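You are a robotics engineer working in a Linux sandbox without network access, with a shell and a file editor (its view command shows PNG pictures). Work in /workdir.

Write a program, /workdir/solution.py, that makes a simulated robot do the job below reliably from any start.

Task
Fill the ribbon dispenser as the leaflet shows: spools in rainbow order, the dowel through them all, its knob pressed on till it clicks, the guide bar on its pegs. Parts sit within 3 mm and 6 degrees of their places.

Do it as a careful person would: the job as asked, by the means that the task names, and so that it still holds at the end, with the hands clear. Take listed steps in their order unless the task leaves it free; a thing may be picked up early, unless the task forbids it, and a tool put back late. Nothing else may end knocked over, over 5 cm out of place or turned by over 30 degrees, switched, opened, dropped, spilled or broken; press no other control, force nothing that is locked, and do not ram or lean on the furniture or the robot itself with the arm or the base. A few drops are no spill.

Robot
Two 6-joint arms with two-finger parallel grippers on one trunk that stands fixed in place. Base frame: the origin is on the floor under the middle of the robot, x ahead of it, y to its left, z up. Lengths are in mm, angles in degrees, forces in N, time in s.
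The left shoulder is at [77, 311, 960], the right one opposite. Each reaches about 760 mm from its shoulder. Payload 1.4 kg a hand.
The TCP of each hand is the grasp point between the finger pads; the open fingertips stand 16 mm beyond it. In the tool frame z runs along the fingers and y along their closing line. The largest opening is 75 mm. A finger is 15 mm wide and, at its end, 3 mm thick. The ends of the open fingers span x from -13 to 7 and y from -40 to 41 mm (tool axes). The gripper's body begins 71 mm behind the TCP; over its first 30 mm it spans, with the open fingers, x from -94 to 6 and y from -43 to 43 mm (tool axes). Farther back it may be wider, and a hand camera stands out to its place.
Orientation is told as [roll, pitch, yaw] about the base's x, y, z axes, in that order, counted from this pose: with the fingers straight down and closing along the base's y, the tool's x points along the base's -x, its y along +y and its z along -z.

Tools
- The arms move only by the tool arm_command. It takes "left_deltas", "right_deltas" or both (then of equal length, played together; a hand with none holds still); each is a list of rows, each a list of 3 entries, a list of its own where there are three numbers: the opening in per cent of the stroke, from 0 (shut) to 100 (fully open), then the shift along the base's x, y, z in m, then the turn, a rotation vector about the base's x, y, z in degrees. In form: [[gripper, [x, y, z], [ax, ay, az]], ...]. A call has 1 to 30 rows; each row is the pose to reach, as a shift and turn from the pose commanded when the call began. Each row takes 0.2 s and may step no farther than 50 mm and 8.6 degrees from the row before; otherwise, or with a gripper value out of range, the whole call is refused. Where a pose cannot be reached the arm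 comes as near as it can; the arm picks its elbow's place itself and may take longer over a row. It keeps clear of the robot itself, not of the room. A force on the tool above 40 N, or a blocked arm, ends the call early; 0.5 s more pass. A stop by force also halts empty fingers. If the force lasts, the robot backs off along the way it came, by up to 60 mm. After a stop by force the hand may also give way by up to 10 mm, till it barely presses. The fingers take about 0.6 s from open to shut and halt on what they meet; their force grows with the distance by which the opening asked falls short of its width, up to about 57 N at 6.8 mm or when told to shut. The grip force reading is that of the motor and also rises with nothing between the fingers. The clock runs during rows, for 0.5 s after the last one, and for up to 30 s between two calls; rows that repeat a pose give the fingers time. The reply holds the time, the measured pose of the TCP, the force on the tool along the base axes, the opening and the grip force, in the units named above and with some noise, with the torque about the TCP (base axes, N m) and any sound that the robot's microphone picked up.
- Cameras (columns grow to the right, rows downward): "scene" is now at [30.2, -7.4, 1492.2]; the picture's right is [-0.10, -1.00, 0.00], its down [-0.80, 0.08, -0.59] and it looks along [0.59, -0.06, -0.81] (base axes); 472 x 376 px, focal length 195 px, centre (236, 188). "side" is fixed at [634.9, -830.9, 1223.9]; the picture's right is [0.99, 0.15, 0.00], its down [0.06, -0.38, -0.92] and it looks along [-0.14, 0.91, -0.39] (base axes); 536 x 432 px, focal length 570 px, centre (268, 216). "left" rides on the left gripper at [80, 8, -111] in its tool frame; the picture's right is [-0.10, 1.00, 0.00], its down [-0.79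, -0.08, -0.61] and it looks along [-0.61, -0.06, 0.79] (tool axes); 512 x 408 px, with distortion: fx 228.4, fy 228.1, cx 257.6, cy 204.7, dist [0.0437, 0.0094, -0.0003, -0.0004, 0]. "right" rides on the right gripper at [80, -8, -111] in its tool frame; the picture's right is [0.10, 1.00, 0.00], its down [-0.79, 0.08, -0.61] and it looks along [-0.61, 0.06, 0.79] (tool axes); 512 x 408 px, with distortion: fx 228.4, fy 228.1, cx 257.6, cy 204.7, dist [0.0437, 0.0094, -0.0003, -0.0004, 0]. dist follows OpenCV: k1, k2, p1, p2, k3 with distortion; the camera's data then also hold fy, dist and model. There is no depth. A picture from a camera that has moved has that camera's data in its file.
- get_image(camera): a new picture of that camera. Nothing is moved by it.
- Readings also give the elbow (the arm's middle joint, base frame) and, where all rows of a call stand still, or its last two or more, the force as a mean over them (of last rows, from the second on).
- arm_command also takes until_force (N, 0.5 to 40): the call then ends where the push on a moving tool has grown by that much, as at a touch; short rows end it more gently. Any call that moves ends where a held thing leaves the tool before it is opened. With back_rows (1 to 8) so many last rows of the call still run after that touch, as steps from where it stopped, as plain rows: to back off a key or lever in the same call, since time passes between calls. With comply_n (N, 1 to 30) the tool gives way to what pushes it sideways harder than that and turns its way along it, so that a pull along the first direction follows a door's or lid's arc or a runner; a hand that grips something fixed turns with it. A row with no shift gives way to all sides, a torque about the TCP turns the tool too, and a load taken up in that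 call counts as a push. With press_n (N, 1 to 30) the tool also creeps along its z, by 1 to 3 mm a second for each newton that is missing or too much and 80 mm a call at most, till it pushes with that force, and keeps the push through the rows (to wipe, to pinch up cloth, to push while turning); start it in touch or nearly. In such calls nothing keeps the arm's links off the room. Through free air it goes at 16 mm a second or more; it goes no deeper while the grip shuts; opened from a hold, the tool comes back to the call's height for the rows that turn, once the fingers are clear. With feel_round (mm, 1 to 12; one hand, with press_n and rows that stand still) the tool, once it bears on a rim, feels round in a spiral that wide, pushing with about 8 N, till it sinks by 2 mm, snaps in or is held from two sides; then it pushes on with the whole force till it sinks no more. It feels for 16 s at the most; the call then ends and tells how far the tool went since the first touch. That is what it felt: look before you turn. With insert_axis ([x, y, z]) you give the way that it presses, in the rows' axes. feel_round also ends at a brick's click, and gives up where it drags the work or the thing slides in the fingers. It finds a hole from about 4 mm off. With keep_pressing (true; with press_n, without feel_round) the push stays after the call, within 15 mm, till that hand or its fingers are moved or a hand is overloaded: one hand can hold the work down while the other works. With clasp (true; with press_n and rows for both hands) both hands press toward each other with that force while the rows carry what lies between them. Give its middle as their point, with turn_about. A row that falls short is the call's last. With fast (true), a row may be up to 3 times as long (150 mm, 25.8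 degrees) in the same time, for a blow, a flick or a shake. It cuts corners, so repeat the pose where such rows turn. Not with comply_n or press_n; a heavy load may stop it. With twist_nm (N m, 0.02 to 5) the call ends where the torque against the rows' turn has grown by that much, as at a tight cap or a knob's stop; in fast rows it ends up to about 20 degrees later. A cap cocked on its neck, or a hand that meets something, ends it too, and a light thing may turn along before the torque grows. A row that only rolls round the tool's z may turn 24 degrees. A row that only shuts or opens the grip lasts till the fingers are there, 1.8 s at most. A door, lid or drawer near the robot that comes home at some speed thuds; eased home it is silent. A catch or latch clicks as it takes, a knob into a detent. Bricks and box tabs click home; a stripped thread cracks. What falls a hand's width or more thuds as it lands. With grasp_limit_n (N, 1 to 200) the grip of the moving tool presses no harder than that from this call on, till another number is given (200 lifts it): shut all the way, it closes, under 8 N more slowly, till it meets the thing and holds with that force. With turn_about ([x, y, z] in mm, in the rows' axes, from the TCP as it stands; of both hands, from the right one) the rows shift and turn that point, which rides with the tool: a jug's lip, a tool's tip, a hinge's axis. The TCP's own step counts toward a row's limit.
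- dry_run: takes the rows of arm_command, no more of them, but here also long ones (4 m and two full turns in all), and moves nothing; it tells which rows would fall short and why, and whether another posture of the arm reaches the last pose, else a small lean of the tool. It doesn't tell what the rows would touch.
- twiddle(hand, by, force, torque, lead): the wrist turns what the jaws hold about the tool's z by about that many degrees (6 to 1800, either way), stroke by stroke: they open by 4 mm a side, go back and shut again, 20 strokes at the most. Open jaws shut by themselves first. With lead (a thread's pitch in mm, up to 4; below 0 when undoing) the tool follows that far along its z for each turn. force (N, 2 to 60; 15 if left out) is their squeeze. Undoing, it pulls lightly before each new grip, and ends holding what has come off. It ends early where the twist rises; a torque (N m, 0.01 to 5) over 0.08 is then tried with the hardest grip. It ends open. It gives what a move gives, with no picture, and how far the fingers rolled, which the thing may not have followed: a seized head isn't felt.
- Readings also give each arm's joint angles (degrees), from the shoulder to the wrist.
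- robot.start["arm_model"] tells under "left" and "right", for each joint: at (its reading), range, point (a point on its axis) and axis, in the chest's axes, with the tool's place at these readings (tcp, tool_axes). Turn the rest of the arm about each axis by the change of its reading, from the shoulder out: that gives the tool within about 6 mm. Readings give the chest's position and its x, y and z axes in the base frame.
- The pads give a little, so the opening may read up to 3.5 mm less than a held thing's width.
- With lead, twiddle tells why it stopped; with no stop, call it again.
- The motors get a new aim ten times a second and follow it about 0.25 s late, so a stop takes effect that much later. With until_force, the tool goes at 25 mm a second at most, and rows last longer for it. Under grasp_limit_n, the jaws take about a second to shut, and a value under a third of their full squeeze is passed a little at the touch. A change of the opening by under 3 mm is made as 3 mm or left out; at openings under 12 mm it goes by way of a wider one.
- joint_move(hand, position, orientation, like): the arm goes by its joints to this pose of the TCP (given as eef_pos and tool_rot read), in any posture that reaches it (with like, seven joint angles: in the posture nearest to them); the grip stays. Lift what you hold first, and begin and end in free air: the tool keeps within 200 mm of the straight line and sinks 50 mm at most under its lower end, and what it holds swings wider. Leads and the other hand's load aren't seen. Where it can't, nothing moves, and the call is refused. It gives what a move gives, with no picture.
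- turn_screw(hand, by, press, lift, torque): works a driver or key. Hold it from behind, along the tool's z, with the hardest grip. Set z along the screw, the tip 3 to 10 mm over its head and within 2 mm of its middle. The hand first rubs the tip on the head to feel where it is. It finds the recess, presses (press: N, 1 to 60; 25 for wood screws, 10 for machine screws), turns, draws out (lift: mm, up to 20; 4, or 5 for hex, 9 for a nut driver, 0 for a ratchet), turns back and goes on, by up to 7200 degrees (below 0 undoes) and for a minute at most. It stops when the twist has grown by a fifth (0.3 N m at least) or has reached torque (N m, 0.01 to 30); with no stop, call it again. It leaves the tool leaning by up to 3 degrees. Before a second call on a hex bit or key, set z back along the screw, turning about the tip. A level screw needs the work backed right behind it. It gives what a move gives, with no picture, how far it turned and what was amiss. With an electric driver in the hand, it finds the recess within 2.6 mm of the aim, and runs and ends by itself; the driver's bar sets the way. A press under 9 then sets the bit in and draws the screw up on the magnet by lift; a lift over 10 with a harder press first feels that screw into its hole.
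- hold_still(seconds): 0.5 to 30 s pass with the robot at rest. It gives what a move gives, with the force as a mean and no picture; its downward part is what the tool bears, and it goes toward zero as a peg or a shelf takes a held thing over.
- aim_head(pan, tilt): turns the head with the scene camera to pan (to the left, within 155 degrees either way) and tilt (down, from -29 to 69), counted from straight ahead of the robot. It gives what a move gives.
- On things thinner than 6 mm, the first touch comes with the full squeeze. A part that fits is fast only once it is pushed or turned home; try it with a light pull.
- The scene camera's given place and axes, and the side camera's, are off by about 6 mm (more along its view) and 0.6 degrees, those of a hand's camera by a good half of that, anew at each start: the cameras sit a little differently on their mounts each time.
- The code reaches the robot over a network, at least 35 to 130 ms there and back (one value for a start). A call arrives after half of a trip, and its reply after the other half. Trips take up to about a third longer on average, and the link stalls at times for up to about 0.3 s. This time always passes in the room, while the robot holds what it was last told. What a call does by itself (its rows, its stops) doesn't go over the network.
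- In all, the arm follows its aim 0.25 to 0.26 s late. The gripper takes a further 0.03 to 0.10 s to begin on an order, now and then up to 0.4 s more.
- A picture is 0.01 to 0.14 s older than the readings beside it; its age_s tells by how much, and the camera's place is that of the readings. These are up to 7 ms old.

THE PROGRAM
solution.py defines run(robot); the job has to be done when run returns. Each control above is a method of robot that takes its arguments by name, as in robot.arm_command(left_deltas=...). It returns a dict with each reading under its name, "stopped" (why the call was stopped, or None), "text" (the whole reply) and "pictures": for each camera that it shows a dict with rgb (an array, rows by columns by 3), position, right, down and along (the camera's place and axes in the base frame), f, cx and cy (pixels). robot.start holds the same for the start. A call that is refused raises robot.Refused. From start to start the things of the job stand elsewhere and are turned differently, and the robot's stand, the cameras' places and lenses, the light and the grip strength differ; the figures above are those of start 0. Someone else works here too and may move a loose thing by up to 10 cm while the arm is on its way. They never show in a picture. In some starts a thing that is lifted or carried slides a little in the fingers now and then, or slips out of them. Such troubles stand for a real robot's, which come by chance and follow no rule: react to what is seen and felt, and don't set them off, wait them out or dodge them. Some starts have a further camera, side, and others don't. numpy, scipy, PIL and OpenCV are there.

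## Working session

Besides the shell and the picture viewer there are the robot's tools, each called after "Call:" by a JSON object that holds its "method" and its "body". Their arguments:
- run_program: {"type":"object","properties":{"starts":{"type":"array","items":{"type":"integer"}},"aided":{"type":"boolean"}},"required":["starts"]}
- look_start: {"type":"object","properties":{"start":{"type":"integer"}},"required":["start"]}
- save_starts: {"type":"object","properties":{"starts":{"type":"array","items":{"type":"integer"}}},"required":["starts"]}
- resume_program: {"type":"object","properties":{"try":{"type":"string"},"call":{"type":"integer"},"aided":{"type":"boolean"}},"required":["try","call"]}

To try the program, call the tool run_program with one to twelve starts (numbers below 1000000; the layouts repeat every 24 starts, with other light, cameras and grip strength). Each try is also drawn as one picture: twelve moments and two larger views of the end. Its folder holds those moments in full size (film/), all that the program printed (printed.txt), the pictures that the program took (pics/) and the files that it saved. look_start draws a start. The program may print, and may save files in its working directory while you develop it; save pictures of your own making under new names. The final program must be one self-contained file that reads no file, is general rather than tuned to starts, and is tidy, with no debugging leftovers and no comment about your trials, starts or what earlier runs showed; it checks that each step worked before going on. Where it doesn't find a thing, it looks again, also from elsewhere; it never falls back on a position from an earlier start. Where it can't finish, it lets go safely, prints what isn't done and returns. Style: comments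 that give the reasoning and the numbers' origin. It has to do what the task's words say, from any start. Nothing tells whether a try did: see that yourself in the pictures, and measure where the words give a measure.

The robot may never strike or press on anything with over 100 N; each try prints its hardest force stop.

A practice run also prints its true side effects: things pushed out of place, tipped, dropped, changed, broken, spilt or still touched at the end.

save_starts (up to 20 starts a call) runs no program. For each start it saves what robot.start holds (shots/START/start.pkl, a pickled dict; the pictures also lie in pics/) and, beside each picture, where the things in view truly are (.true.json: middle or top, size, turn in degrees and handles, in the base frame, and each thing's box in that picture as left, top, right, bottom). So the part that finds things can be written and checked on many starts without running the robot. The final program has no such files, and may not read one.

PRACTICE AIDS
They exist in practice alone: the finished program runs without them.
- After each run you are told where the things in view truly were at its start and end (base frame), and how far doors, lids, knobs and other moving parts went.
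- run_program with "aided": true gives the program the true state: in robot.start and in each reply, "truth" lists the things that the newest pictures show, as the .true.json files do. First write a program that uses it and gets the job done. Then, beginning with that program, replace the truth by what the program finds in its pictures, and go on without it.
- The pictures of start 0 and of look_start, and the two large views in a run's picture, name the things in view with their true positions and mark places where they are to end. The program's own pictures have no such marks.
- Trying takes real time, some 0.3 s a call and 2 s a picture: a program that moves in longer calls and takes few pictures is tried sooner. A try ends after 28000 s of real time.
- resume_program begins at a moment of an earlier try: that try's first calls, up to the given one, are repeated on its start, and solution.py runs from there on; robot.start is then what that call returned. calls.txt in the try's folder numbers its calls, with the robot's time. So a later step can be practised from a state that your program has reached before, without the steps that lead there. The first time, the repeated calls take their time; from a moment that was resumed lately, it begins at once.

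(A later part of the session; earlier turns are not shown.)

View /workdir/pics/g.png

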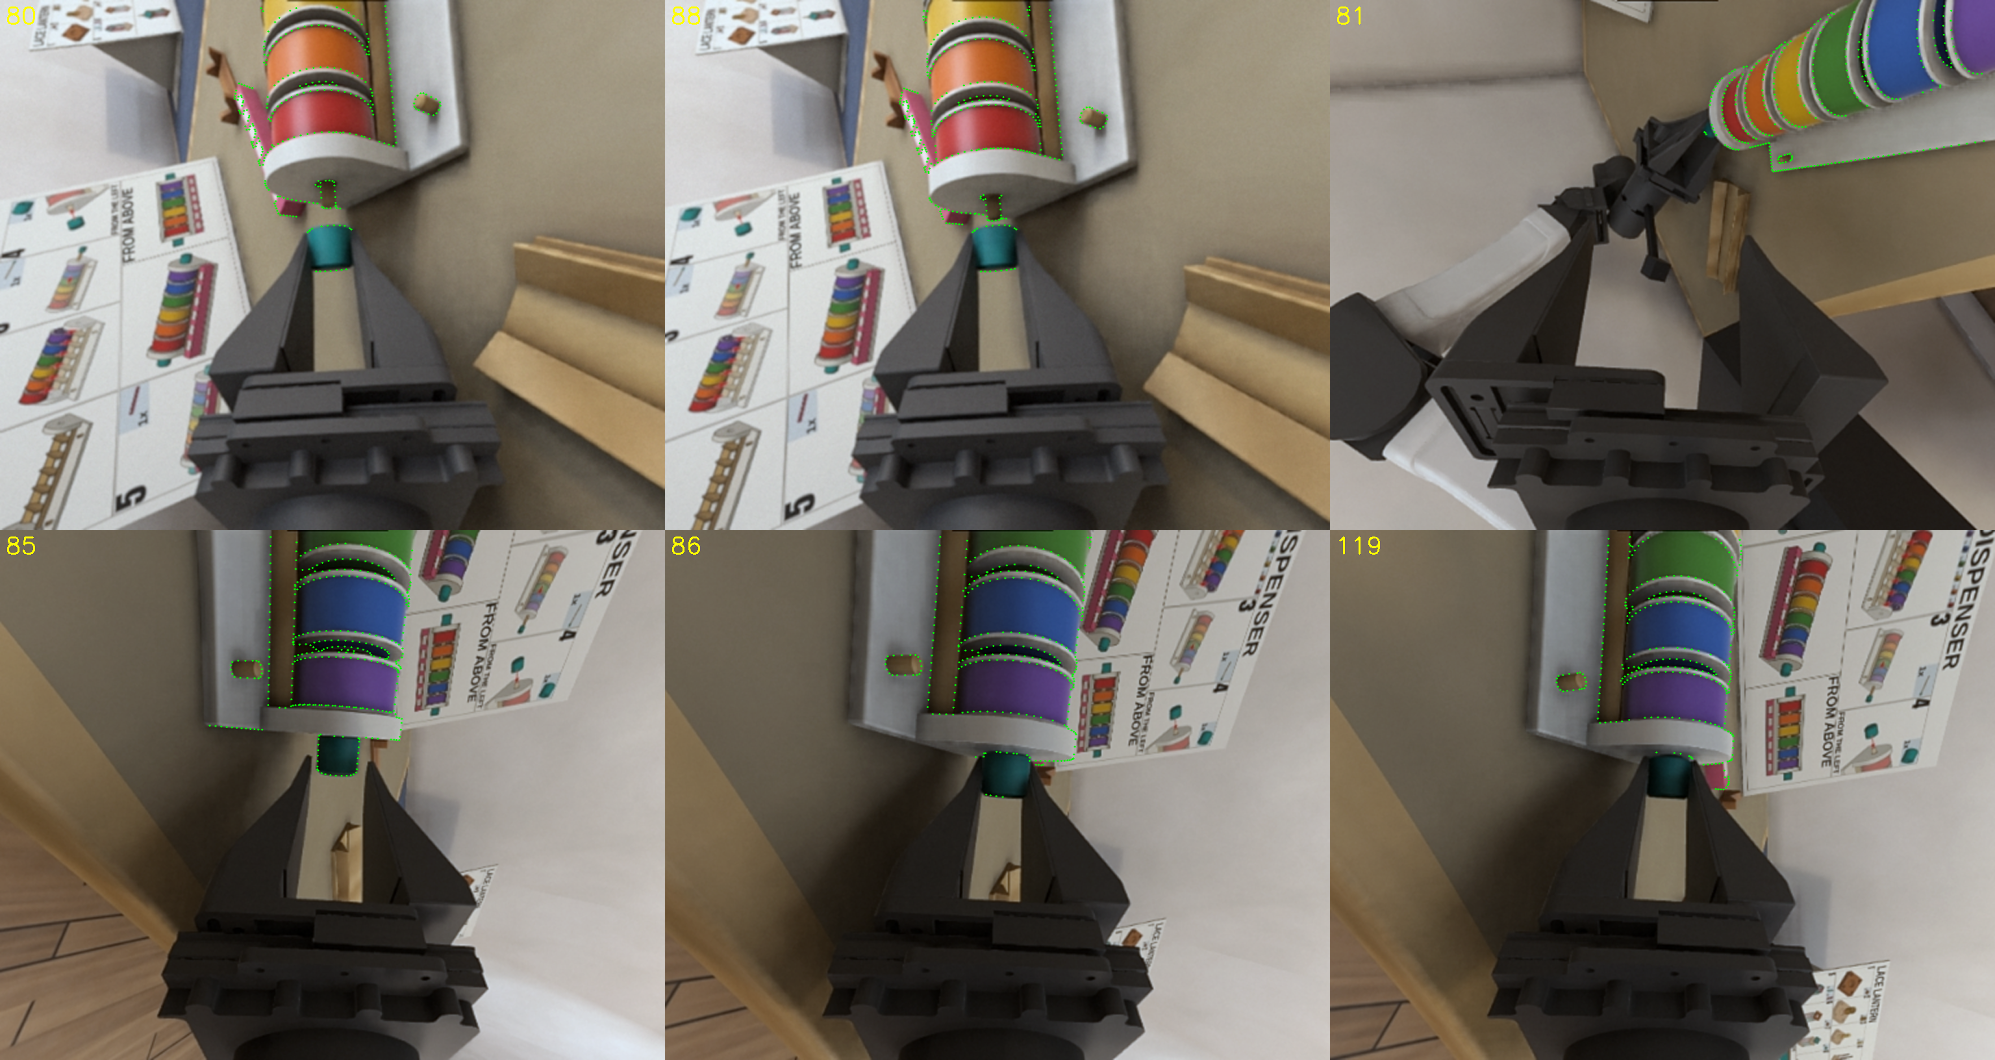

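```bash
cd /workdir; awk '$1>=464' runs/014_start18/log.txt | cut -c1-170 | grep -v " approach\| search\| fetch\| park\| let_go\|viewpoint\|^  *\[" | sed -E 's/ (red|ora|yel|gre|blu|pur) [0-9.]+\/[0-9]+,?//g' | awk '($1<=505 || $1>=555)' | head -90; grep -h "press \|REPLY" runs/013_start[013]/log.txt | head -60
```

```text
464  1055s set_grip r 0 -> 20.9
465  1055s look#151 r ('cradle',) cra 0.77/92, !16 (0.8s)
466  1055s look#152 l ('knob',) cra 0.77/97, bar 0.59/121 MISS knob (1.8s)
467  1059s slide l err [0.5 1.5 0. ] 0.3° F [0.2 0.9 0.4]
468  1059s look#153 l ('knob',) cra 0.78/94, bar 0.56/116 MISS knob (2.2s)
469  1063s slide l err [0.2 0.  0.2] 0.3° F [ 0.1  0.8 -0.5]
470  1069s wiggle l short 2.4 F [ 0.2 -0.2 -0.2]
471  1069s look#154 l ('cradle',) cra 0.79/91, bar 0.59/107 (1.1s)
472  1069s look#155 r ('cradle',) cra 0.85/87, (1.0s)
472  1069s squeeze left
473  1073s press l F 3.0 read 1.7 off 5 r F 3.0 read 2.4 off 17 out -0.7
474  1074s press l F 5.5 read 3.2 off 14 r F 5.5 read 3.3 off 34 out -2.4
475  1076s press l F 8.0 read 5.6 off 22 r F 8.0 read 6.5 off 50 out -4.2
476  1078s press l F 10.5 read 8.8 off 30 r F 10.5 read 9.2 off 67 out -5.9
477  1080s   REPLY ['stopped in row 5 (right hand): the arm was blocked (hand on something outside); the commanded pose is now the measured one']
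477  1080s press l F 13.0 read 3.3 off 4 r F 13.0 read 2.0 off 2 out 1.6
478  1081s slide l err [  2.4 -12.9   4. ] 2.8° F [ 1.4 -3.9  3.3]
479  1081s look#156 r ('cradle',) cra 0.74/94 !18, bar 0.80/15 (1.2s)
480  1084s set_grip r 30.9 -> 30.6
482  1086s look#157 r ('dowel',) cra 0.89/89 !17, bar 0.75/20, dow 0.84/32 (1.4s)
482  1086s PRINT knob: no click was heard
482  1086s seat_for knob held [-0.6 -0.   9.1] axis [ 0.74 -0.    0.68] seat [-102.   11.   37.]
483  1091s slide l err [-1.2  3.1  0.3] 0.7° F [ 1.3 -3.7  2.6]
485  1093s PRINT knob: the left hand was held up 12 mm short
485  1093s seat_for knob held [-0.6 -0.   9.1] axis [ 0.74 -0.    0.68] seat [-102.   11.   37.]
487  1096s look#158 l ('cradle',) cra 0.92/76 !29, bar 0.68/99, kno 0.87/15 (1.6s)
488  1099s slide l err [0.4 0.1 1.8] 0.5° F [ 0.4 -1.1  1.9]
489  1099s look#159 l ('knob',) cra 0.72/93, bar 0.58/59, dow 0.82/17 MISS knob (1.7s)
493  1110s look#160 r ('cradle', 'knob') cra 0.99/111 !15, MISS knob (1.9s)
493  1110s watch knob out -25.8 org [0.3 1.1] tip [0.3 1.2] sd [0.38 1.2  0.81] cradle [328.1 473.7] TRUE [-25.7   0.3   1.8]
494  1110s look#161 r ('cradle', 'knob') cra 0.97/109 !37, MISS knob (1.4s)
494  1110s watch knob out -24.7 org [-0.6  1.1] tip [-0.6  1.2] sd [0.42 1.22 0.81] cradle [328.2 474.8] TRUE [-25.7   0.3   1.8]
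495  1110s look#162 r ('cradle', 'knob') cra 0.96/107 !18, MISS knob (1.4s)
495  1110s watch knob out -24.8 org [-0.6  1.1] tip [-0.6  1.2] sd [0.42 1.21 0.81] cradle [328.2 474.6] TRUE [-25.7   0.3   1.8]
495  1110s take_head ['right'] [] 20.0
495  1110s close_on right dowel 22
499  1132s look#163 r ('dowel',) cra 0.62/99, dow 0.74/19 !15 (0.8s)
500  1134s slide r err [ 2.  -0.9  1.9] 0.3° F [-0.3 -1.6  1.1]
501  1134s look#164 r ('dowel',) cra 0.59/102, dow 0.75/20 (1.0s)
502  1136s   REPLY ['the right forearm leant on something, up to 34 N', 'hardest press of base, trunk or arm so far: 32 N']
503  1138s   REPLY ['the right forearm leant on something, up to 28 N', 'hardest press of base, trunk or arm so far: 32 N']
503  1138s PRINT knob: the right hand was held up 25 mm short
503  1138s swing
503  1138s set_down left
504  1138s look#165 l ('knob',) bar 0.52/56 MISS knob m:cradle1 (1.6s)
505  1152s   REPLY ['the right forearm leant on something, up to 16 N', 'hardest press of base, trunk or arm so far: 32 N']
555  1245s   REPLY ['hardest press of base, trunk or arm so far: 32 N']
555  1245s set_grip r 0 -> 20.5
556  1245s look#183 r ('cradle',) bar 0.64/28 MISS cradle (0.8s)
557  1245s look#184 l ('knob',) cra 0.66/96, bar 0.52/67 MISS knob (1.4s)
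558  1249s   REPLY ['hardest press of base, trunk or arm so far: 32 N']
558  1249s slide l err [0.8 0.2 0.8] 0.5° F [ 0.8  1.5 -0.3]
559  1249s look#185 l ('knob',) cra 0.71/97, bar 0.58/64, dow 0.80/15 MISS knob (1.7s)
560  1252s   REPLY ['hardest press of base, trunk or arm so far: 32 N']
560  1252s slide l err [ 0.7 -0.3  0.9] 0.4° F [-0.7  0.7  0.3]
561  1255s   REPLY ['hardest press of base, trunk or arm so far: 32 N']
561  1255s shake l dq [ 0.03 -0.3   0.43 -0.34 -0.49  0.2 ] [ 0.9 -0.4  1.7]
562  1258s   REPLY ['hardest press of base, trunk or arm so far: 32 N']
562  1258s shake l dq [ 0.05 -0.3   0.54 -0.72 -0.47  0.49] [ 1.2 -0.2  1.1]
563  1264s   REPLY ['hardest press of base, trunk or arm so far: 32 N']
563  1264s wiggle l short 1.2 F [ 0.8 -0.1 -1. ]
564  1264s look#186 l ('cradle',) cra 0.83/90, bar 0.63/62 (1.1s)
565  1264s look#187 r ('cradle',) bar 0.54/26 MISS cradle (1.0s)
565  1264s squeeze left
566  1268s   REPLY ['hardest press of base, trunk or arm so far: 32 N']
566  1268s press l F 3.0 read 2.5 off 8 r F 3.0 read 3.9 off 20 out 1.8
567  1270s   REPLY ['hardest press of base, trunk or arm so far: 32 N']
567  1270s press l F 5.5 read 3.6 off 15 r F 5.5 read 3.1 off 36 out -1.7
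568  1271s   REPLY ['hardest press of base, trunk or arm so far: 32 N']
568  1271s press l F 8.0 read 5.7 off 23 r F 8.0 read 4.0 off 53 out -3.8
569  1273s   REPLY ['hardest press of base, trunk or arm so far: 32 N']
569  1273s press l F 10.5 read 8.0 off 31 r F 10.5 read 8.4 off 70 out -5.3
570  1275s   REPLY ['hardest press of base, trunk or arm so far: 32 N', 'stopped in row 5 (right hand): the arm was blocked; the commanded pose is now the measured one']
570  1275s press l F 13.0 read 2.9 off 4 r F 13.0 read 1.6 off 2 out 3.1
571  1276s   REPLY ['hardest press of base, trunk or arm so far: 32 N']
571  1276s slide l err [  2.5 -15.    5. ] 3.7° F [ 1.3 -7.   5. ]
572  1276s look#188 r ('cradle',) bar 0.60/25 MISS cradle m:cradle1 (1.2s)
573  1279s   REPLY ['hardest press of base, trunk or arm so far: 32 N']
573  1279s set_grip r 30.9 -> 30.6
574  1281s   REPLY ['hardest press of base, trunk or arm so far: 32 N']
575  1281s look#189 r ('dowel',) bar 0.62/21, dow 1.00/22 m:cradle1 (0.8s)
575  1281s PRINT knob: no click was heard
575  1281s PRINT Traceback (most recent call last):
  File "solution.py", line 2274, in run
    experiment(job,robot)
    ~~~~~~~~~~^^^^^^^^^^^
  File "solution.py", line 2305, in experiment
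    job.fit('knob'); print('knob',np.round(job.off_home('knob'),1),twist_of(inv(job.stood)@w.pose('cradle')).round()); checkpoint(job,'knob')
    ~~~~~~~^^^^^^^^
  File "solution.py", line 2201, in fit
242   552s press 2 l moved [ 5.3 -0.6  0.3] [-0.1 -0.3 -0.4] F [-1.9  1.5  0.1] cmd off 5 knob_out 2.1
242   552s press 2 r moved [-1.2 -0.1  0.6] [0.  0.1 0.2] F [ 2.9 -2.1 -0.2] cmd off 10 knob_out 2.1
245   556s press 4 l moved [ 5.8 -0.4  0.5] [ 0.1 -0.3 -0.5] F [-2.9  1.5  0.2] cmd off 14 knob_out 0.7
245   556s press 4 r moved [-2.1 -0.   0.1] [0.  0.4 0.1] F [2.6 1.2 1.3] cmd off 21 knob_out 0.7
248   561s press 6 l moved [ 6.6 -0.2  0.2] [-0.2 -0.4 -0.8] F [-4.1 -0.4  0.2] cmd off 23 knob_out -0.4
248   561s press 6 r moved [-2.1 -0.6  0.1] [-0.1  0.4  0.2] F [ 4.9  0.1 -0.3] cmd off 32 knob_out -0.4
251   565s press 9 l moved [ 7.9 -0.2  0.8] [ 0.3 -0.6 -0.8] F [-7.8  1.7  0.7] cmd off 35 knob_out -1.9
251   565s press 9 r moved [-2.4 -0.8  0.7] [-0.1  0.4  0.2] F [ 8.2 -1.1 -0.1] cmd off 48 knob_out -1.9
254   569s press 12 l moved [ 9.1 -0.5  0.8] [-0.1 -0.6 -1.1] F [-9.6 -0.2  0.1] cmd off 48 knob_out -4.2
254   569s press 12 r moved [-3.4 -1.1  0.5] [0.1 0.8 0.3] F [11.  -0.5  0.9] cmd off 64 knob_out -4.2
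257   573s press 15 l moved [10.3 -0.7  0.9] [ 0.2 -0.5 -1.2] F [-11.5  -0.6   0.1] cmd off 61 knob_out -5.6
257   573s press 15 r moved [-3.7 -1.2 -0. ] [0.2 0.7 0.3] F [14.5 -1.6  0.2] cmd off 80 knob_out -5.6
260   577s   REPLY None ['heard: snap'] ['stopped', 'text', 'heard', 'truth', 'pictures']
260   577s press 19 l moved [12.4 -0.9  1.2] [-0.3 -0.9 -1.2] F [-15.2  -0.8   0.5] cmd off 77 knob_out -8.9
260   577s press 19 r moved [-4.9 -1.5  0.8] [0.3 1.  0.5] F [16.9 -0.  -0.3] cmd off 101 knob_out -8.9
263   582s press 24 l moved [14.7 -1.   1.5] [-0.3 -1.  -1.5] F [-19.6  -0.7   0.4] cmd off 97 knob_out -12.3
263   582s press 24 r moved [-6.  -1.6  0.8] [0.4 1.2 0.6] F [21.4 -0.9 -0.9] cmd off 127 knob_out -12.3
266   586s   REPLY stopped in row 8 (left hand): the arm was blocked; the commanded pose is now the measured one ['stops so far: 1', 'stopped in row 8 (left hand): the arm was blocked; the commanded pose is now the measured one'] ['stopped', 'text', 'stops so far', 'stopped in row 8 (left hand)', 'truth', 'pictures']
266   586s press 30 l moved [ 7.6  3.  -0.2] [-0.2  0.4 -0.6] F [-25.2   0.6   0.4] cmd off 2 knob_out 3.8
266   586s press 30 r moved [ 2.7 -0.9 -1.5] [ 0.3 -1.2 -0.7] F [25.5  2.2  0.7] cmd off 3 knob_out 3.8
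269   592s   REPLY None ['stops so far: 1'] ['stopped', 'text', 'stops so far', 'truth', 'pictures']
272   595s   REPLY None ['stops so far: 1'] ['stopped', 'text', 'stops so far', 'truth', 'pictures']
273   596s   REPLY None ['stops so far: 1'] ['stopped', 'text', 'stops so far', 'truth', 'pictures']
274   597s   REPLY None ['stops so far: 1'] ['stopped', 'text', 'stops so far', 'truth', 'pictures']
242   564s press 2 l moved [ 3.3 -1.   0.1] [ 0.1 -0.6  0.1] F [-0.   0.5 -0.1] cmd off 4 knob_out 0.3
242   564s press 2 r moved [-3.  -0.7  0.5] [-0.   0.1  0.3] F [ 1.2  0.3 -0.3] cmd off 9 knob_out 0.3
245   569s press 4 l moved [ 4.  -0.7  1.5] [-0.2 -0.7 -0.3] F [-3.2 -2.   0.2] cmd off 9 knob_out -0.9
245   569s press 4 r moved [-3.2 -0.8  0.5] [-0.   0.3  0.2] F [ 3.4 -0.4 -0.2] cmd off 20 knob_out -0.9
248   573s press 6 l moved [ 4.4 -0.6  1.5] [-0.2 -0.7 -0.3] F [-4.4 -1.4  0.1] cmd off 15 knob_out -1.2
248   573s press 6 r moved [-3.1 -1.2  0.7] [0.  0.3 0.2] F [ 4.9 -1.   0.5] cmd off 31 knob_out -1.2
251   579s press 9 l moved [ 5.  -1.5  0.6] [-0.  -0.9 -0.2] F [-7.4  2.  -0.5] cmd off 25 knob_out -3.6
251   579s press 9 r moved [-4.9 -1.7  0.5] [0.1 0.2 0.5] F [ 7.4  0.  -0.3] cmd off 47 knob_out -3.6
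254   584s press 12 l moved [ 5.8 -1.3  0.6] [-0.2 -0.9 -0.2] F [-9.8  0.9 -0.5] cmd off 34 knob_out -5.2
254   584s press 12 r moved [-5.7 -2.1  0.5] [0.1 0.3 0.6] F [ 9.9  0.9 -0.6] cmd off 63 knob_out -5.2
257   589s press 15 l moved [ 6.3 -2.1  0.7] [-0.1 -1.  -0.4] F [-12.1   1.2  -0.6] cmd off 43 knob_out -7.1
257   589s press 15 r moved [-7.1 -2.3  0.7] [0.  0.4 0.7] F [12.9 -0.6 -0.2] cmd off 79 knob_out -7.1
260   595s   REPLY None ['heard: snap'] ['stopped', 'text', 'heard', 'truth', 'pictures']
260   595s press 19 l moved [ 7.8 -2.2  1.2] [-0.4 -1.  -0.3] F [-16.   -0.5   0.1] cmd off 55 knob_out -10.1
260   595s press 19 r moved [-8.6 -2.6  0.8] [-0.1  0.6  0.9] F [16.1 -0.4  0.2] cmd off 99 knob_out -10.1
263   600s press 24 l moved [ 9.7 -2.   1.4] [-0.3 -1.1 -0.5] F [-20.2  -0.3  -0.7] cmd off 70 knob_out -13.5
263   600s press 24 r moved [-10.   -3.6   1. ] [-0.1  0.7  1.1] F [20.8  0.4  0.2] cmd off 125 knob_out -13.5
266   604s   REPLY stopped in row 8 (right hand): the arm was blocked; the commanded pose is now the measured one ['stops so far: 1', 'stopped in row 8 (right hand): the arm was blocked; the commanded pose is now the measured one'] ['stopped', 'text', 'stops so far', 'stopped in row 8 (right hand)', 'truth', 'pictures']
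266   604s press 30 l moved [ 3.9 -1.7 -1. ] [-0.5  0.3 -0.4] F [-26.6   2.3  -1.7] cmd off 4 knob_out -0.6
266   604s press 30 r moved [-3.1 -0.8 -2. ] [-0.1 -0.6 -0.6] F [26.6 -1.1  1. ] cmd off 3 knob_out -0.6
269   610s   REPLY None ['stops so far: 1'] ['stopped', 'text', 'stops so far', 'truth', 'pictures']
272   614s   REPLY None ['stops so far: 1'] ['stopped', 'text', 'stops so far', 'truth', 'pictures']
273   616s   REPLY None ['stops so far: 1'] ['stopped', 'text', 'stops so far', 'truth', 'pictures']
274   617s   REPLY None ['stops so far: 1'] ['stopped', 'text', 'stops so far', 'truth', 'pictures']
```

```bash
cd /workdir; cat s/g_grasps.py; cat s/f_room.py
```

```text
# --------------------------------------------------------------------------------------- grasps

def product(*stacks):
    """All products of one pose from each stack."""
    return functools.reduce(lambda a, b: (a[:, None] @ b).reshape(-1, 4, 4), (np.reshape(stack, (-1, 4, 4)) for stack in stacks))


class Grasps:
    """Ways to hold a part that is so wide between the pads: tool poses in its frame, each with a cost."""

    def __init__(self, width, poses, costs):
        self.width, self.poses, self.costs = width, poses, costs


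def pinches(width, places, leans, pads, cost=0.0):
    """Closing along y on these places, leaning toward x, with these spots (x, z) of the pads.
    A grip near the fingertips costs, as it leaves less room for a slip."""
    poses = product(shift(places), turns(Y, leans), FLIPS, FINGERS_DOWN, shift([(-x, 0, -z) for x, z in pads]))
    return Grasps(width, poses, cost + np.resize([0.06 * max(z - 7, 0) for _, z in pads], len(poses)))


PRESS = 20.0  # N; the knob clicks at about 16
FLIPS, SPINS = turns(Z, [0, 180]), turns(X, np.arange(0, 360, 7.5))
# The turns that leave a part's look and fit unchanged, in its own frame.
SYMMETRY = {'spool': product(SPINS, FLIPS), 'dowel': SPINS, 'knob': SPINS, 'bar': FLIPS}
# A spool is taken across its diameter and near the fingertips, where they are narrower than it is.
# The dowel is taken by its head or its shaft, the knob best from behind.
GRASPS = {'spool': [pinches(54, [(0, 0, 0)], range(0, 61, 10), [(-2, 7), (-5, 7), (-2, 10), (-5, 10)])],
          'dowel': [pinches(22, [(2, 0, 0)], range(-60, 61, 10), [(-3, 7), (-3, 10)]),
                    pinches(9, [(x, 0, 0) for x in (-62, -85, -110)], range(-45, 46, 15), [(-3, 8), (-3, 11)], 0.2)],
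          'knob': [pinches(22, [(-3, 0, 0)], [*range(-90, -50, 10), *np.arange(-52.5, -29, 2.5)], [(-3, 8)]),
                   pinches(22, [(0, 0, 0)], range(-15, 76, 15), [(-3, 8)], 0.5)],
          'bar': [pinches(16, [(x, 0, 3) for x in (0, 20, 40)], range(-50, 51, 5), [(-3, 9)])]}
LIFT = [(shift(12 * Z), [])]  # out of its bed
DETOUR = 3.0  # the cost of a grasp after which the part has to be put down and taken anew
BERTH = Shape().box('white', (-150, 150), (-55, 55), (0, 70))  # the cradle with fingers at both ends of the dowel


class Planner:
    """Rates ways to take and to set down a part. A rating of 1 is at ease, and 0 only just possible."""

    def __init__(self, room):
        self.room, self.world = room, room.world

    def rate(self, hand, T, stages, ignore, ease=0, push=0 * Z):
        """T holds the candidates. A stage is a motion in the base frame, a way back along the fingers,
        the opening, and what may be touched. At T the hand may have to push with some force."""
        shape, T = T.shape[:-2], T.reshape(-1, 4, 4)
        q = joints_at(hand, T)
        effort = torques(hand, links(hand, q), T[:, :3, 3], push) / STIFFNESS
        left = np.flatnonzero((T[:, 2, 2] < 0.3) & (leeway(q) > -8))
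        rating = np.zeros(len(T))
        if len(left):
            rating[left] = np.minimum(1, (leeway(self.world.readings_for(hand, T[left]) + effort[left]) - 2 + ease) / 10)
            left = left[rating[left] > 0]
        for motion, back, opening, touched in stages:
            if not len(left):
                break
            poses = motion @ T[left] @ shift(-back * Z)
            rating[left] = np.minimum(rating[left], (leeway(self.world.readings_for(hand, poses)) - 2 + ease) / 10)
            poses, left = poses[rating[left] > 0], left[rating[left] > 0]
            if len(left):
                gap = self.room.clearance(hand, poses, min(opening, STROKE), None, (*touched, *ignore), 6.0)
                rating[left] = np.minimum(rating[left], (gap - 0.8 + ease) / 5)
                left = left[rating[left] > 0]
        # Of about equally easy poses, the one nearest to upright is best, or the one that a push bends least.
        cost = 0.03 * norm(effort) if push.any() else 0.3 * (1 + T[:, 2, 2])
        return np.where(rating > 0, np.sqrt(np.abs(rating)) - cost, -np.inf).reshape(shape)

    def takings(self, hand, name, grasps, ignore, then=LIFT, push=0 * Z):
        """For each grasp its best rating, and the tool's pose in the part's frame for that.
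        `then` holds the motions that follow, each with what else may be touched."""
        turned, width = SYMMETRY[kind(name)] @ grasps.poses[:, None], grasps.width
        stages = [(np.eye(4), back, width + 6, []) for back in (0, 20, 50)]
        stages += [(motion, 0, width, [name, *touched]) for motion, touched in [(np.eye(4), []), *then]]
        ratings = self.rate(hand, self.world.pose(name) @ turned, stages, ignore, 0, push)
        return ratings.max(1), turned[np.arange(len(turned)), ratings.argmax(1)]

    @staticmethod
    def leaving(name, width, coming):
        """The stages of bringing a part by way of some offsets, and of letting it go."""
        return ([(np.eye(4), back, width + 5, [name]) for back in (0, 20, 45)] +
                [(shift(by), 0, width, [name]) for by in (0 * Z, *coming)])

    def settings(self, hand, name, grasps, ignore, ease=0):
        """For each grasp its best rating, and for that the part's pose in the cradle's frame when it is let go."""
        cradle, seats, costs = self.world.pose('cradle'), HOMES[name] @ SYMMETRY[kind(name)], 0
        if name in RAINBOW:  # where the lower finger would meet the cradle, a spool may be let go a little early
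            seats, costs = product(shift(np.outer([1, 5, 9], Z)), seats), np.repeat([0, 0.15, 0.3], len(seats))
        T = cradle @ seats @ grasps.poses[:, None]
        coming = [(-40, 0, 25), (-26, 0, 0)] if name == 'knob' else [(0, 0, 20), (0, 0, 60)]
        if name == 'dowel':
            short = self.shortfall(grasps)
            T, costs = moved(T, (short[:, None] * cradle[:3, 0])[:, None]), 0.5 * (short > 0)[:, None]
            coming = [(225 - short.min(), 0, up) for up in (40, 0)]
        stages = self.leaving(name, grasps.width, coming @ cradle[:3, :3].T)
        ratings = self.rate(hand, T, stages, ignore, ease, PRESS * cradle[:3, 0] * (name == 'knob')) - costs
        return ratings.max(1), seats[ratings.argmax(1)]

    @staticmethod
    def shortfall(grasps):
        """How far from home the dowel is when the fingers that hold it come within 4 mm of the end plate."""
        balls = gripper_balls(grasps.width)
        points = apply(grasps.poses, balls[:, :3])
        ahead = np.where(norm(points[..., 1:]) - balls[:, 3] < 34, balls[:, 3] - points[..., 0], -np.inf)
        return np.maximum(0, ahead.max(1) - 10 + 4)

    def present_grasp(self, hand):
        """The pads give, so the opening reads 1.2 mm less than the width of what they hold."""
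        return Grasps(round(self.world.opening[hand] + 1.2), self.world.between(self.world.load(hand), hand)[None], 0)

    def best_grasp(self, name, putters):
        """The rating, hand, width and tool pose for taking a part that one of the putters is to put in."""
        options = []
        for hand, grasps in itertools.product(SIDE, GRASPS[kind(name)]):
            takings, poses = self.takings(hand, name, grasps, [OTHER[hand]])
            ratings = takings - DETOUR
            if hand in putters and takings.max() > -np.inf:
                ratings = np.maximum(ratings, np.minimum(takings, self.settings(hand, name, grasps, [OTHER[hand]])[0]))
            ratings = ratings - grasps.costs
            options.append((ratings.max(), hand, grasps.width, poses[ratings.argmax()]))
        return max(options, key=lambda option: option[0])

    def spots(self, name, berths):
        """Places where a part can lie for a while, with their costs: the empty beds, and the table between
        the parts. They keep off the cradle, also at the poses `berths` that it is going to take."""
        room, random, corners = self.room, self.world.random, SHAPES[name].corners
        places = [T[None] for bed, T in self.world.beds.items() if kind(bed) == kind(name)]
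        costs = [np.zeros(len(places))]
        for lie, (rotation, *_) in list(enumerate(LIES[kind(name)]))[name in BEDS:]:
            rest = turn(rotation, (TABLE_Z - apply(turn(rotation), corners)[:, 2].min()) * Z)
            where = np.c_[random.uniform(room.ground.min(0), room.ground.max(0), (1500, 2)), np.zeros(1500)]
            T = turn(random.uniform(0, 360, (1500, 1)) * Z, where) @ rest
            T = T[room.inland(apply(T, corners)).min(1) > 0][:300]
            gaps = [BERTH.distance(apply(inv(berth) @ T, SHAPES[name].skin[::2])).min(1) for berth in berths]
            places.append(T)
            costs.append(0.1 + 0.2 * lie + np.maximum(30 - np.min([room.spacing(name, T), *gaps], 0), 0) ** 2 / 900)
        places, costs = np.vstack(places), np.concatenate(costs)
        usable = (costs < 1.2) & (self.room.spacing(name, places, [bed + ' bed' for bed in BEDS]) > 8)
        return places[usable], costs[usable]

    def resting_place(self, hand, putters, berths):
        """Where a hand can put its load down so that it can best be taken again."""
        name, grasp = self.world.load(hand), self.present_grasp(hand)
        places, costs = self.spots(name, [self.world.pose('cradle'), *berths])
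        places = places[:, None] @ SYMMETRY[kind(name)]
        ratings = self.rate(hand, places @ grasp.poses[0], self.leaving(name, grasp.width, [40 * Z]), [OTHER[hand]], 1)
        places, ratings = places[np.arange(len(places)), ratings.argmax(1)], np.minimum(ratings.max(1), 0.8)
        best, value, order = None, -np.inf, np.argsort(costs - ratings + self.world.random.uniform(0, 0.15, len(costs)))
        for i in [*order[:6], *self.world.random.permutation(order[ratings[order] > -np.inf])[:14]]:
            if ratings[i] - costs[i] > value + 0.5:
                again = Planner(self.room.supposing(name, places[i])).best_grasp(name, putters)[0]
                best, value = max((best, value), (places[i], min(ratings[i], max(again, -2 * DETOUR)) - costs[i]), key=lambda pair: pair[1])
        if best is None:
            raise Failed(f'no place to put the {name} down')
        return best

    def pressing(self):
        """The hand that is to press the knob on, and the cradle's pose at which the other can hold against it.

        Where an arm can't reach, or would bend too far, the cradle is swung about a point on the dowel's line.
        That pulls the dowel's head only sideways, so the dowel stays in."""
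        cradle = self.world.pose('cradle')
        swings = [(0, cradle)]
        for pivot, degrees in itertools.product((-400, -200, -100, 0, 200, 400), range(-55, 56, 10)):
            T = cradle @ turn(degrees * Z, [pivot, BORE[1], 0]) @ shift([-pivot, -BORE[1], 0])
            way = arc(cradle, T, 8)
            if self.room.inland(T[:3, 3]) > 5 and self.room.spacing('cradle', way, ['bar']).min() > 10:
                swings.append((0.06 + 0.0006 * (norm((T - cradle)[:3, 3]) + abs(degrees)) + 0.04 * self.bar_in_way(way), T))
        best = -np.inf, None, None
        for cost, T in sorted(swings, key=lambda swing: swing[0]):
            if best[0] >= 0.23 - cost:  # a rating of 0.23 is ample: the joints then give by 130 mm at most
                break
            planner, ignore = Planner(self.room.supposing('cradle', T)), ['bar'] if cost else []
            for hand in SIDE:
                rating = planner.takings(OTHER[hand], 'dowel', GRASPS['dowel'][0], [hand, *ignore], [], -PRESS * T[:3, 0])[0].max()
                if rating - cost > best[0]:
                    rating = min(rating, 0.23, planner.settings(hand, 'knob', GRASPS['knob'][0], [OTHER[hand], *ignore])[0].max())
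                    best = max(best, (rating - cost, hand, T), key=lambda option: option[0])
        if not best[1]:
            raise Failed('the hands can not reach both ends of the dowel')
        return best[1:]

    def bar_in_way(self, way):
        """Whether the cradle would come within 12 mm of the loose bar on a way."""
        world = self.world
        return world.knows('bar') and SHAPES['cradle'].distance(apply(inv(way) @ world.pose('bar'), SHAPES['bar'].skin)).min() < 12
# ----------------------------------------------------------------------------------------- room

ARM_RADIUS = 45.0
# The robot keeps clear of itself by a coarser model: it refuses rows that bring the grippers within 20 mm.
MARGINS = {'platform': 5, 'left': 22, 'right': 22}
# An idle hand waits in front of its own shoulder, well above the table.
PARKED = {hand: joints_at(hand, moved(FINGERS_DOWN, [230, 335 * side, 1020])) for hand, side in SIDE.items()}


def arm_balls(hand, q):
    """Balls along the upper arm and the forearm."""
    places = joint_places(hand, links(hand, q))
    centres = [places[..., i, :] + t * (places[..., i + 1, :] - places[..., i, :])
               for i, steps in ((1, (0.3, 0.55, 0.8)), (2, (0, 0.25, 0.5, 0.75)), (3, (0, 1))) for t in steps]
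    return np.stack(centres, -2)


def paced(hand, path, mm=38.0, degrees=7.0):
    """Rows along a finely sampled path, evenly fast but for a soft start and end."""
    poses = tool_at(hand, path)
    steps = np.maximum(norm(np.diff(poses[:, :3, 3], axis=0)) / mm, norm(turn_of(inv(poses[:-1]) @ poses[1:])) / degrees)
    along = np.r_[0, np.cumsum(steps + 1e-9)]
    count = int(np.ceil(along[-1] + 1)) if along[-1] > 1 else 1
    pace = np.minimum(np.minimum(np.arange(count) + 1, count - np.arange(count)), 2)
    return np.transpose([np.interp(along[-1] * np.cumsum(pace) / pace.sum(), along, joint) for joint in path.T])


class Room:
    """What the hands may not touch, and ways around it."""

    def __init__(self, world):
        self.world = world
        # The room's walls, the leaflet and other people's things have no model. The hands keep to the
        # convex space around what is surely free: where they began, the front of the robot well above
        # the table, and the space around the parts, which widens upward as the leaflet leans back.
        began = np.vstack([apply(world.tool(hand), gripper_balls(STROKE)[:, :3]) for hand in SIDE])
        own = [(x, y, z) for x, z in ((-150, TABLE_Z), (480, TABLE_Z + 190)) for y in (-380, 380)]
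        self.free, self.walls, self.admitted = np.vstack([began, own]), None, {}
        self.ground = np.zeros((0, 2))  # where parts have stood; the table between them is known to be there
        self.widen(began, 30, 30)

    def widen(self, points, low=50, high=150):
        ring = turns(Z, range(0, 360, 45))[:, :3, 0]
        more = [(points[:, None] + low * ring - 20 * Z).reshape(-1, 3), (points[:, None] + high * ring + 180 * Z).reshape(-1, 3)]
        corners = np.vstack([self.free, *more])
        hull = ConvexHull(np.vstack([corners, corners * [1, 1, 0] + 2000 * Z]))
        self.free, self.walls = hull.points[hull.vertices], np.unique(hull.equations.round(4), axis=0)

    def supposing(self, name, state):
        """This room with an arm at other readings, or with a part at another pose on the table."""
        room = copy.copy(self)
        room.world, room.admitted = self.world.fork(), dict(self.admitted)
        if name in SIDE:
            room.world.q[name] = state
        else:
            room.world.put(name, 'table', state, spread(1, 1))
            room.admit(name)
        return room

    def admit(self, name):
        """There is room around a part, and for the dowel and the knob to come at the cradle's ends."""
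        T, corners = self.world.pose(name), SHAPES[name].corners
        if norm(T[:3, 3] - self.admitted.get(name, 0)) > 15:
            self.admitted[name] = T[:3, 3]
            box = list(itertools.product(*zip(corners.min(0), corners.max(0))))
            self.widen(apply(T, box + [(340, 11, 37), (200, 50, 37), (-230, 50, 37)] * (name == 'cradle')))
            self.ground = np.vstack([self.ground, apply(T, box)[:, :2]])

    def inland(self, points):
        """How far points lie within the known part of the table."""
        borders = ConvexHull(self.ground).equations
        return -(points[..., :2] @ borders[:, :2].T + borders[:, 2]).max(-1)

    def spacing(self, name, T, ignore=()):
        """How far a part would be from the other things on the table, at each of a stack of poses."""
        points, own = apply(T, SHAPES[name].skin[::2]), (name, *SIDE, *ignore)
        return np.min([shape.distance(apply(inv(place), points), 80).min(-1) for key, (shape, place) in self.world.scene().items()
                       if key not in own and self.world.carrier(key) not in own], 0)

    def balls(self, hand, T, opening, load):
        """Centres and radii that cover a gripper and its load, given as (name, pose in the tool's frame)."""
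        balls = gripper_balls(opening)
        if load:
            corners = apply(load[1], SHAPES[load[0]].skin)
            balls = np.vstack([balls, np.c_[corners, np.zeros(len(corners))]])
        return apply(T, balls[:, :3]), balls[:, 3]

    def held(self, hand):
        name = self.world.load(hand)
        return name and (name, self.world.between(hand, name))

    def clearance(self, hand, T, opening, load=None, ignore=(), enough=30.0):
        """The least distance from anything, for each of a stack of tool poses; told up to `enough`."""
        world, other = self.world, OTHER[hand]
        centres, radii = self.balls(hand, T, opening, load)
        outer = np.flatnonzero(radii + (np.arange(len(radii)) % 16 == 0))
        walls = -(centres[:, outer] @ self.walls[:, :3].T + self.walls[:, 3]).max(-1)
        gaps = [centres[..., 2] - radii - TABLE_Z, walls - radii[outer] + 20]
        low, high = (centres - radii[:, None]).min(1) - enough, (centres + radii[:, None]).max(1) + enough
        for name, (shape, place) in world.scene().items():
            corners = apply(place, shape.corners)
            margin = MARGINS.get(name, 0)
            near = ((low < corners.max(0) + margin) & (high > corners.min(0) - margin)).all(1)
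            if near.any() and name not in (hand, *ignore) and world.carrier(name) not in (hand, *ignore):
                gaps.append(np.full((len(T), 1), enough))
                gap = shape.distance(apply(inv(place), centres[near]), enough + radii + margin) - radii
                gaps[-1][near, 0] = gap.min(1) - margin
        if other not in ignore:
            arm, thick = arm_balls(hand, joints_at(hand, T)), ARM_RADIUS + 10
            gaps.append(world.gripper(other).distance(apply(inv(world.tool(other)), arm), enough + thick) - thick)
            for centre in arm_balls(other, world.q[other]):
                gaps += [norm(centres[:, outer] - centre) - radii[outer] - thick, norm(arm - centre) - ARM_RADIUS - thick]
        return np.minimum(np.min([gap.min(-1) for gap in gaps], 0), enough)

    def clearance_at(self, hand, q, ignore=()):
        return self.clearance(hand, self.world.tool(hand, q=q), self.world.opening[hand], self.held(hand), ignore)

    def route(self, hand, goal):
        """A path to the readings `goal`: straight in the joints, or by way of higher places, or of such that
        a random search finds."""
        world, start = self.world, self.world.q[hand]
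        ends = self.clearance_at(hand, np.array([start, goal]))

        def raised(q, by):
            T = world.tool(hand, q=q)
            return np.clip(world.readings_for(hand, moved(T, by * Z + unit(FOOT[hand] - T[:3, 3]) * [by / 3, by / 3, 0])), LOW, HIGH)

        def rated(first, last, via=None):
            stops = np.array([start, first, (first + last) / 2 if via is None else via, last, goal])
            path = np.vstack([np.linspace(a, b, int(np.abs(b - a).max() / 2) + 2) for a, b in zip(stops, stops[1:])])
            # A path needs 20 mm of room, but near its ends no more than they have.
            places = tool_at(hand, path)[:, :3, 3]
            need = np.minimum(20, np.min([ends[i] - 2 + 0.3 * norm(places - places[i]) for i in (0, -1)], 0))
            lack = np.maximum(need - self.clearance_at(hand, path), 0)
            return lack.max() + 0.05 * lack.sum(), lack.max(), stops, path

        best = rated(start, goal)
        lifts = [(30, 30), (70, 0), (0, 70), (70, 70), (140, 140), (30, 30), (100, 100)]
        for i in range(150):
            if best[1] <= i / 25:
                break
            if i < len(lifts):
                trial = rated(raised(start, lifts[i][0]), raised(goal, lifts[i][1]), PARKED[hand] if i > 4 else None)
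            else:
                change = world.random.normal(0, world.random.choice([4, 10, 25]), (3, 6)) * (world.random.random((3, 1)) < 0.6)
                trial = rated(*np.clip(best[2][[1, 3, 2]] + change, LOW, HIGH))
            best = min(best, trial, key=lambda rating: rating[0])
        if best[1] > 12:
            raise Failed(f'the {hand} hand has no free way')
        return paced(hand, best[3])

    def views(self, hand, target, near, far):
        """Postures in which the target stands in the part of the picture that the fingers leave clear."""
        world, count = self.world, 12000
        aside = world.random.uniform([-0.5, -0.35, 1], [-0.1, 0.35, 1], (count, 3))
        sight = LENS[hand][:3, 3] + unit(aside) * world.random.uniform(near, far, (count, 1))
        T = pose(Rotation.random(count, world.random).as_matrix(), target) @ shift(-sight)
        T = T[(T[:, 2, 2] < 0.1) & (leeway(joints_at(hand, T)) > 3)]
        q = world.readings_for(hand, T)
        return q[leeway(q) > 3][:500]
```

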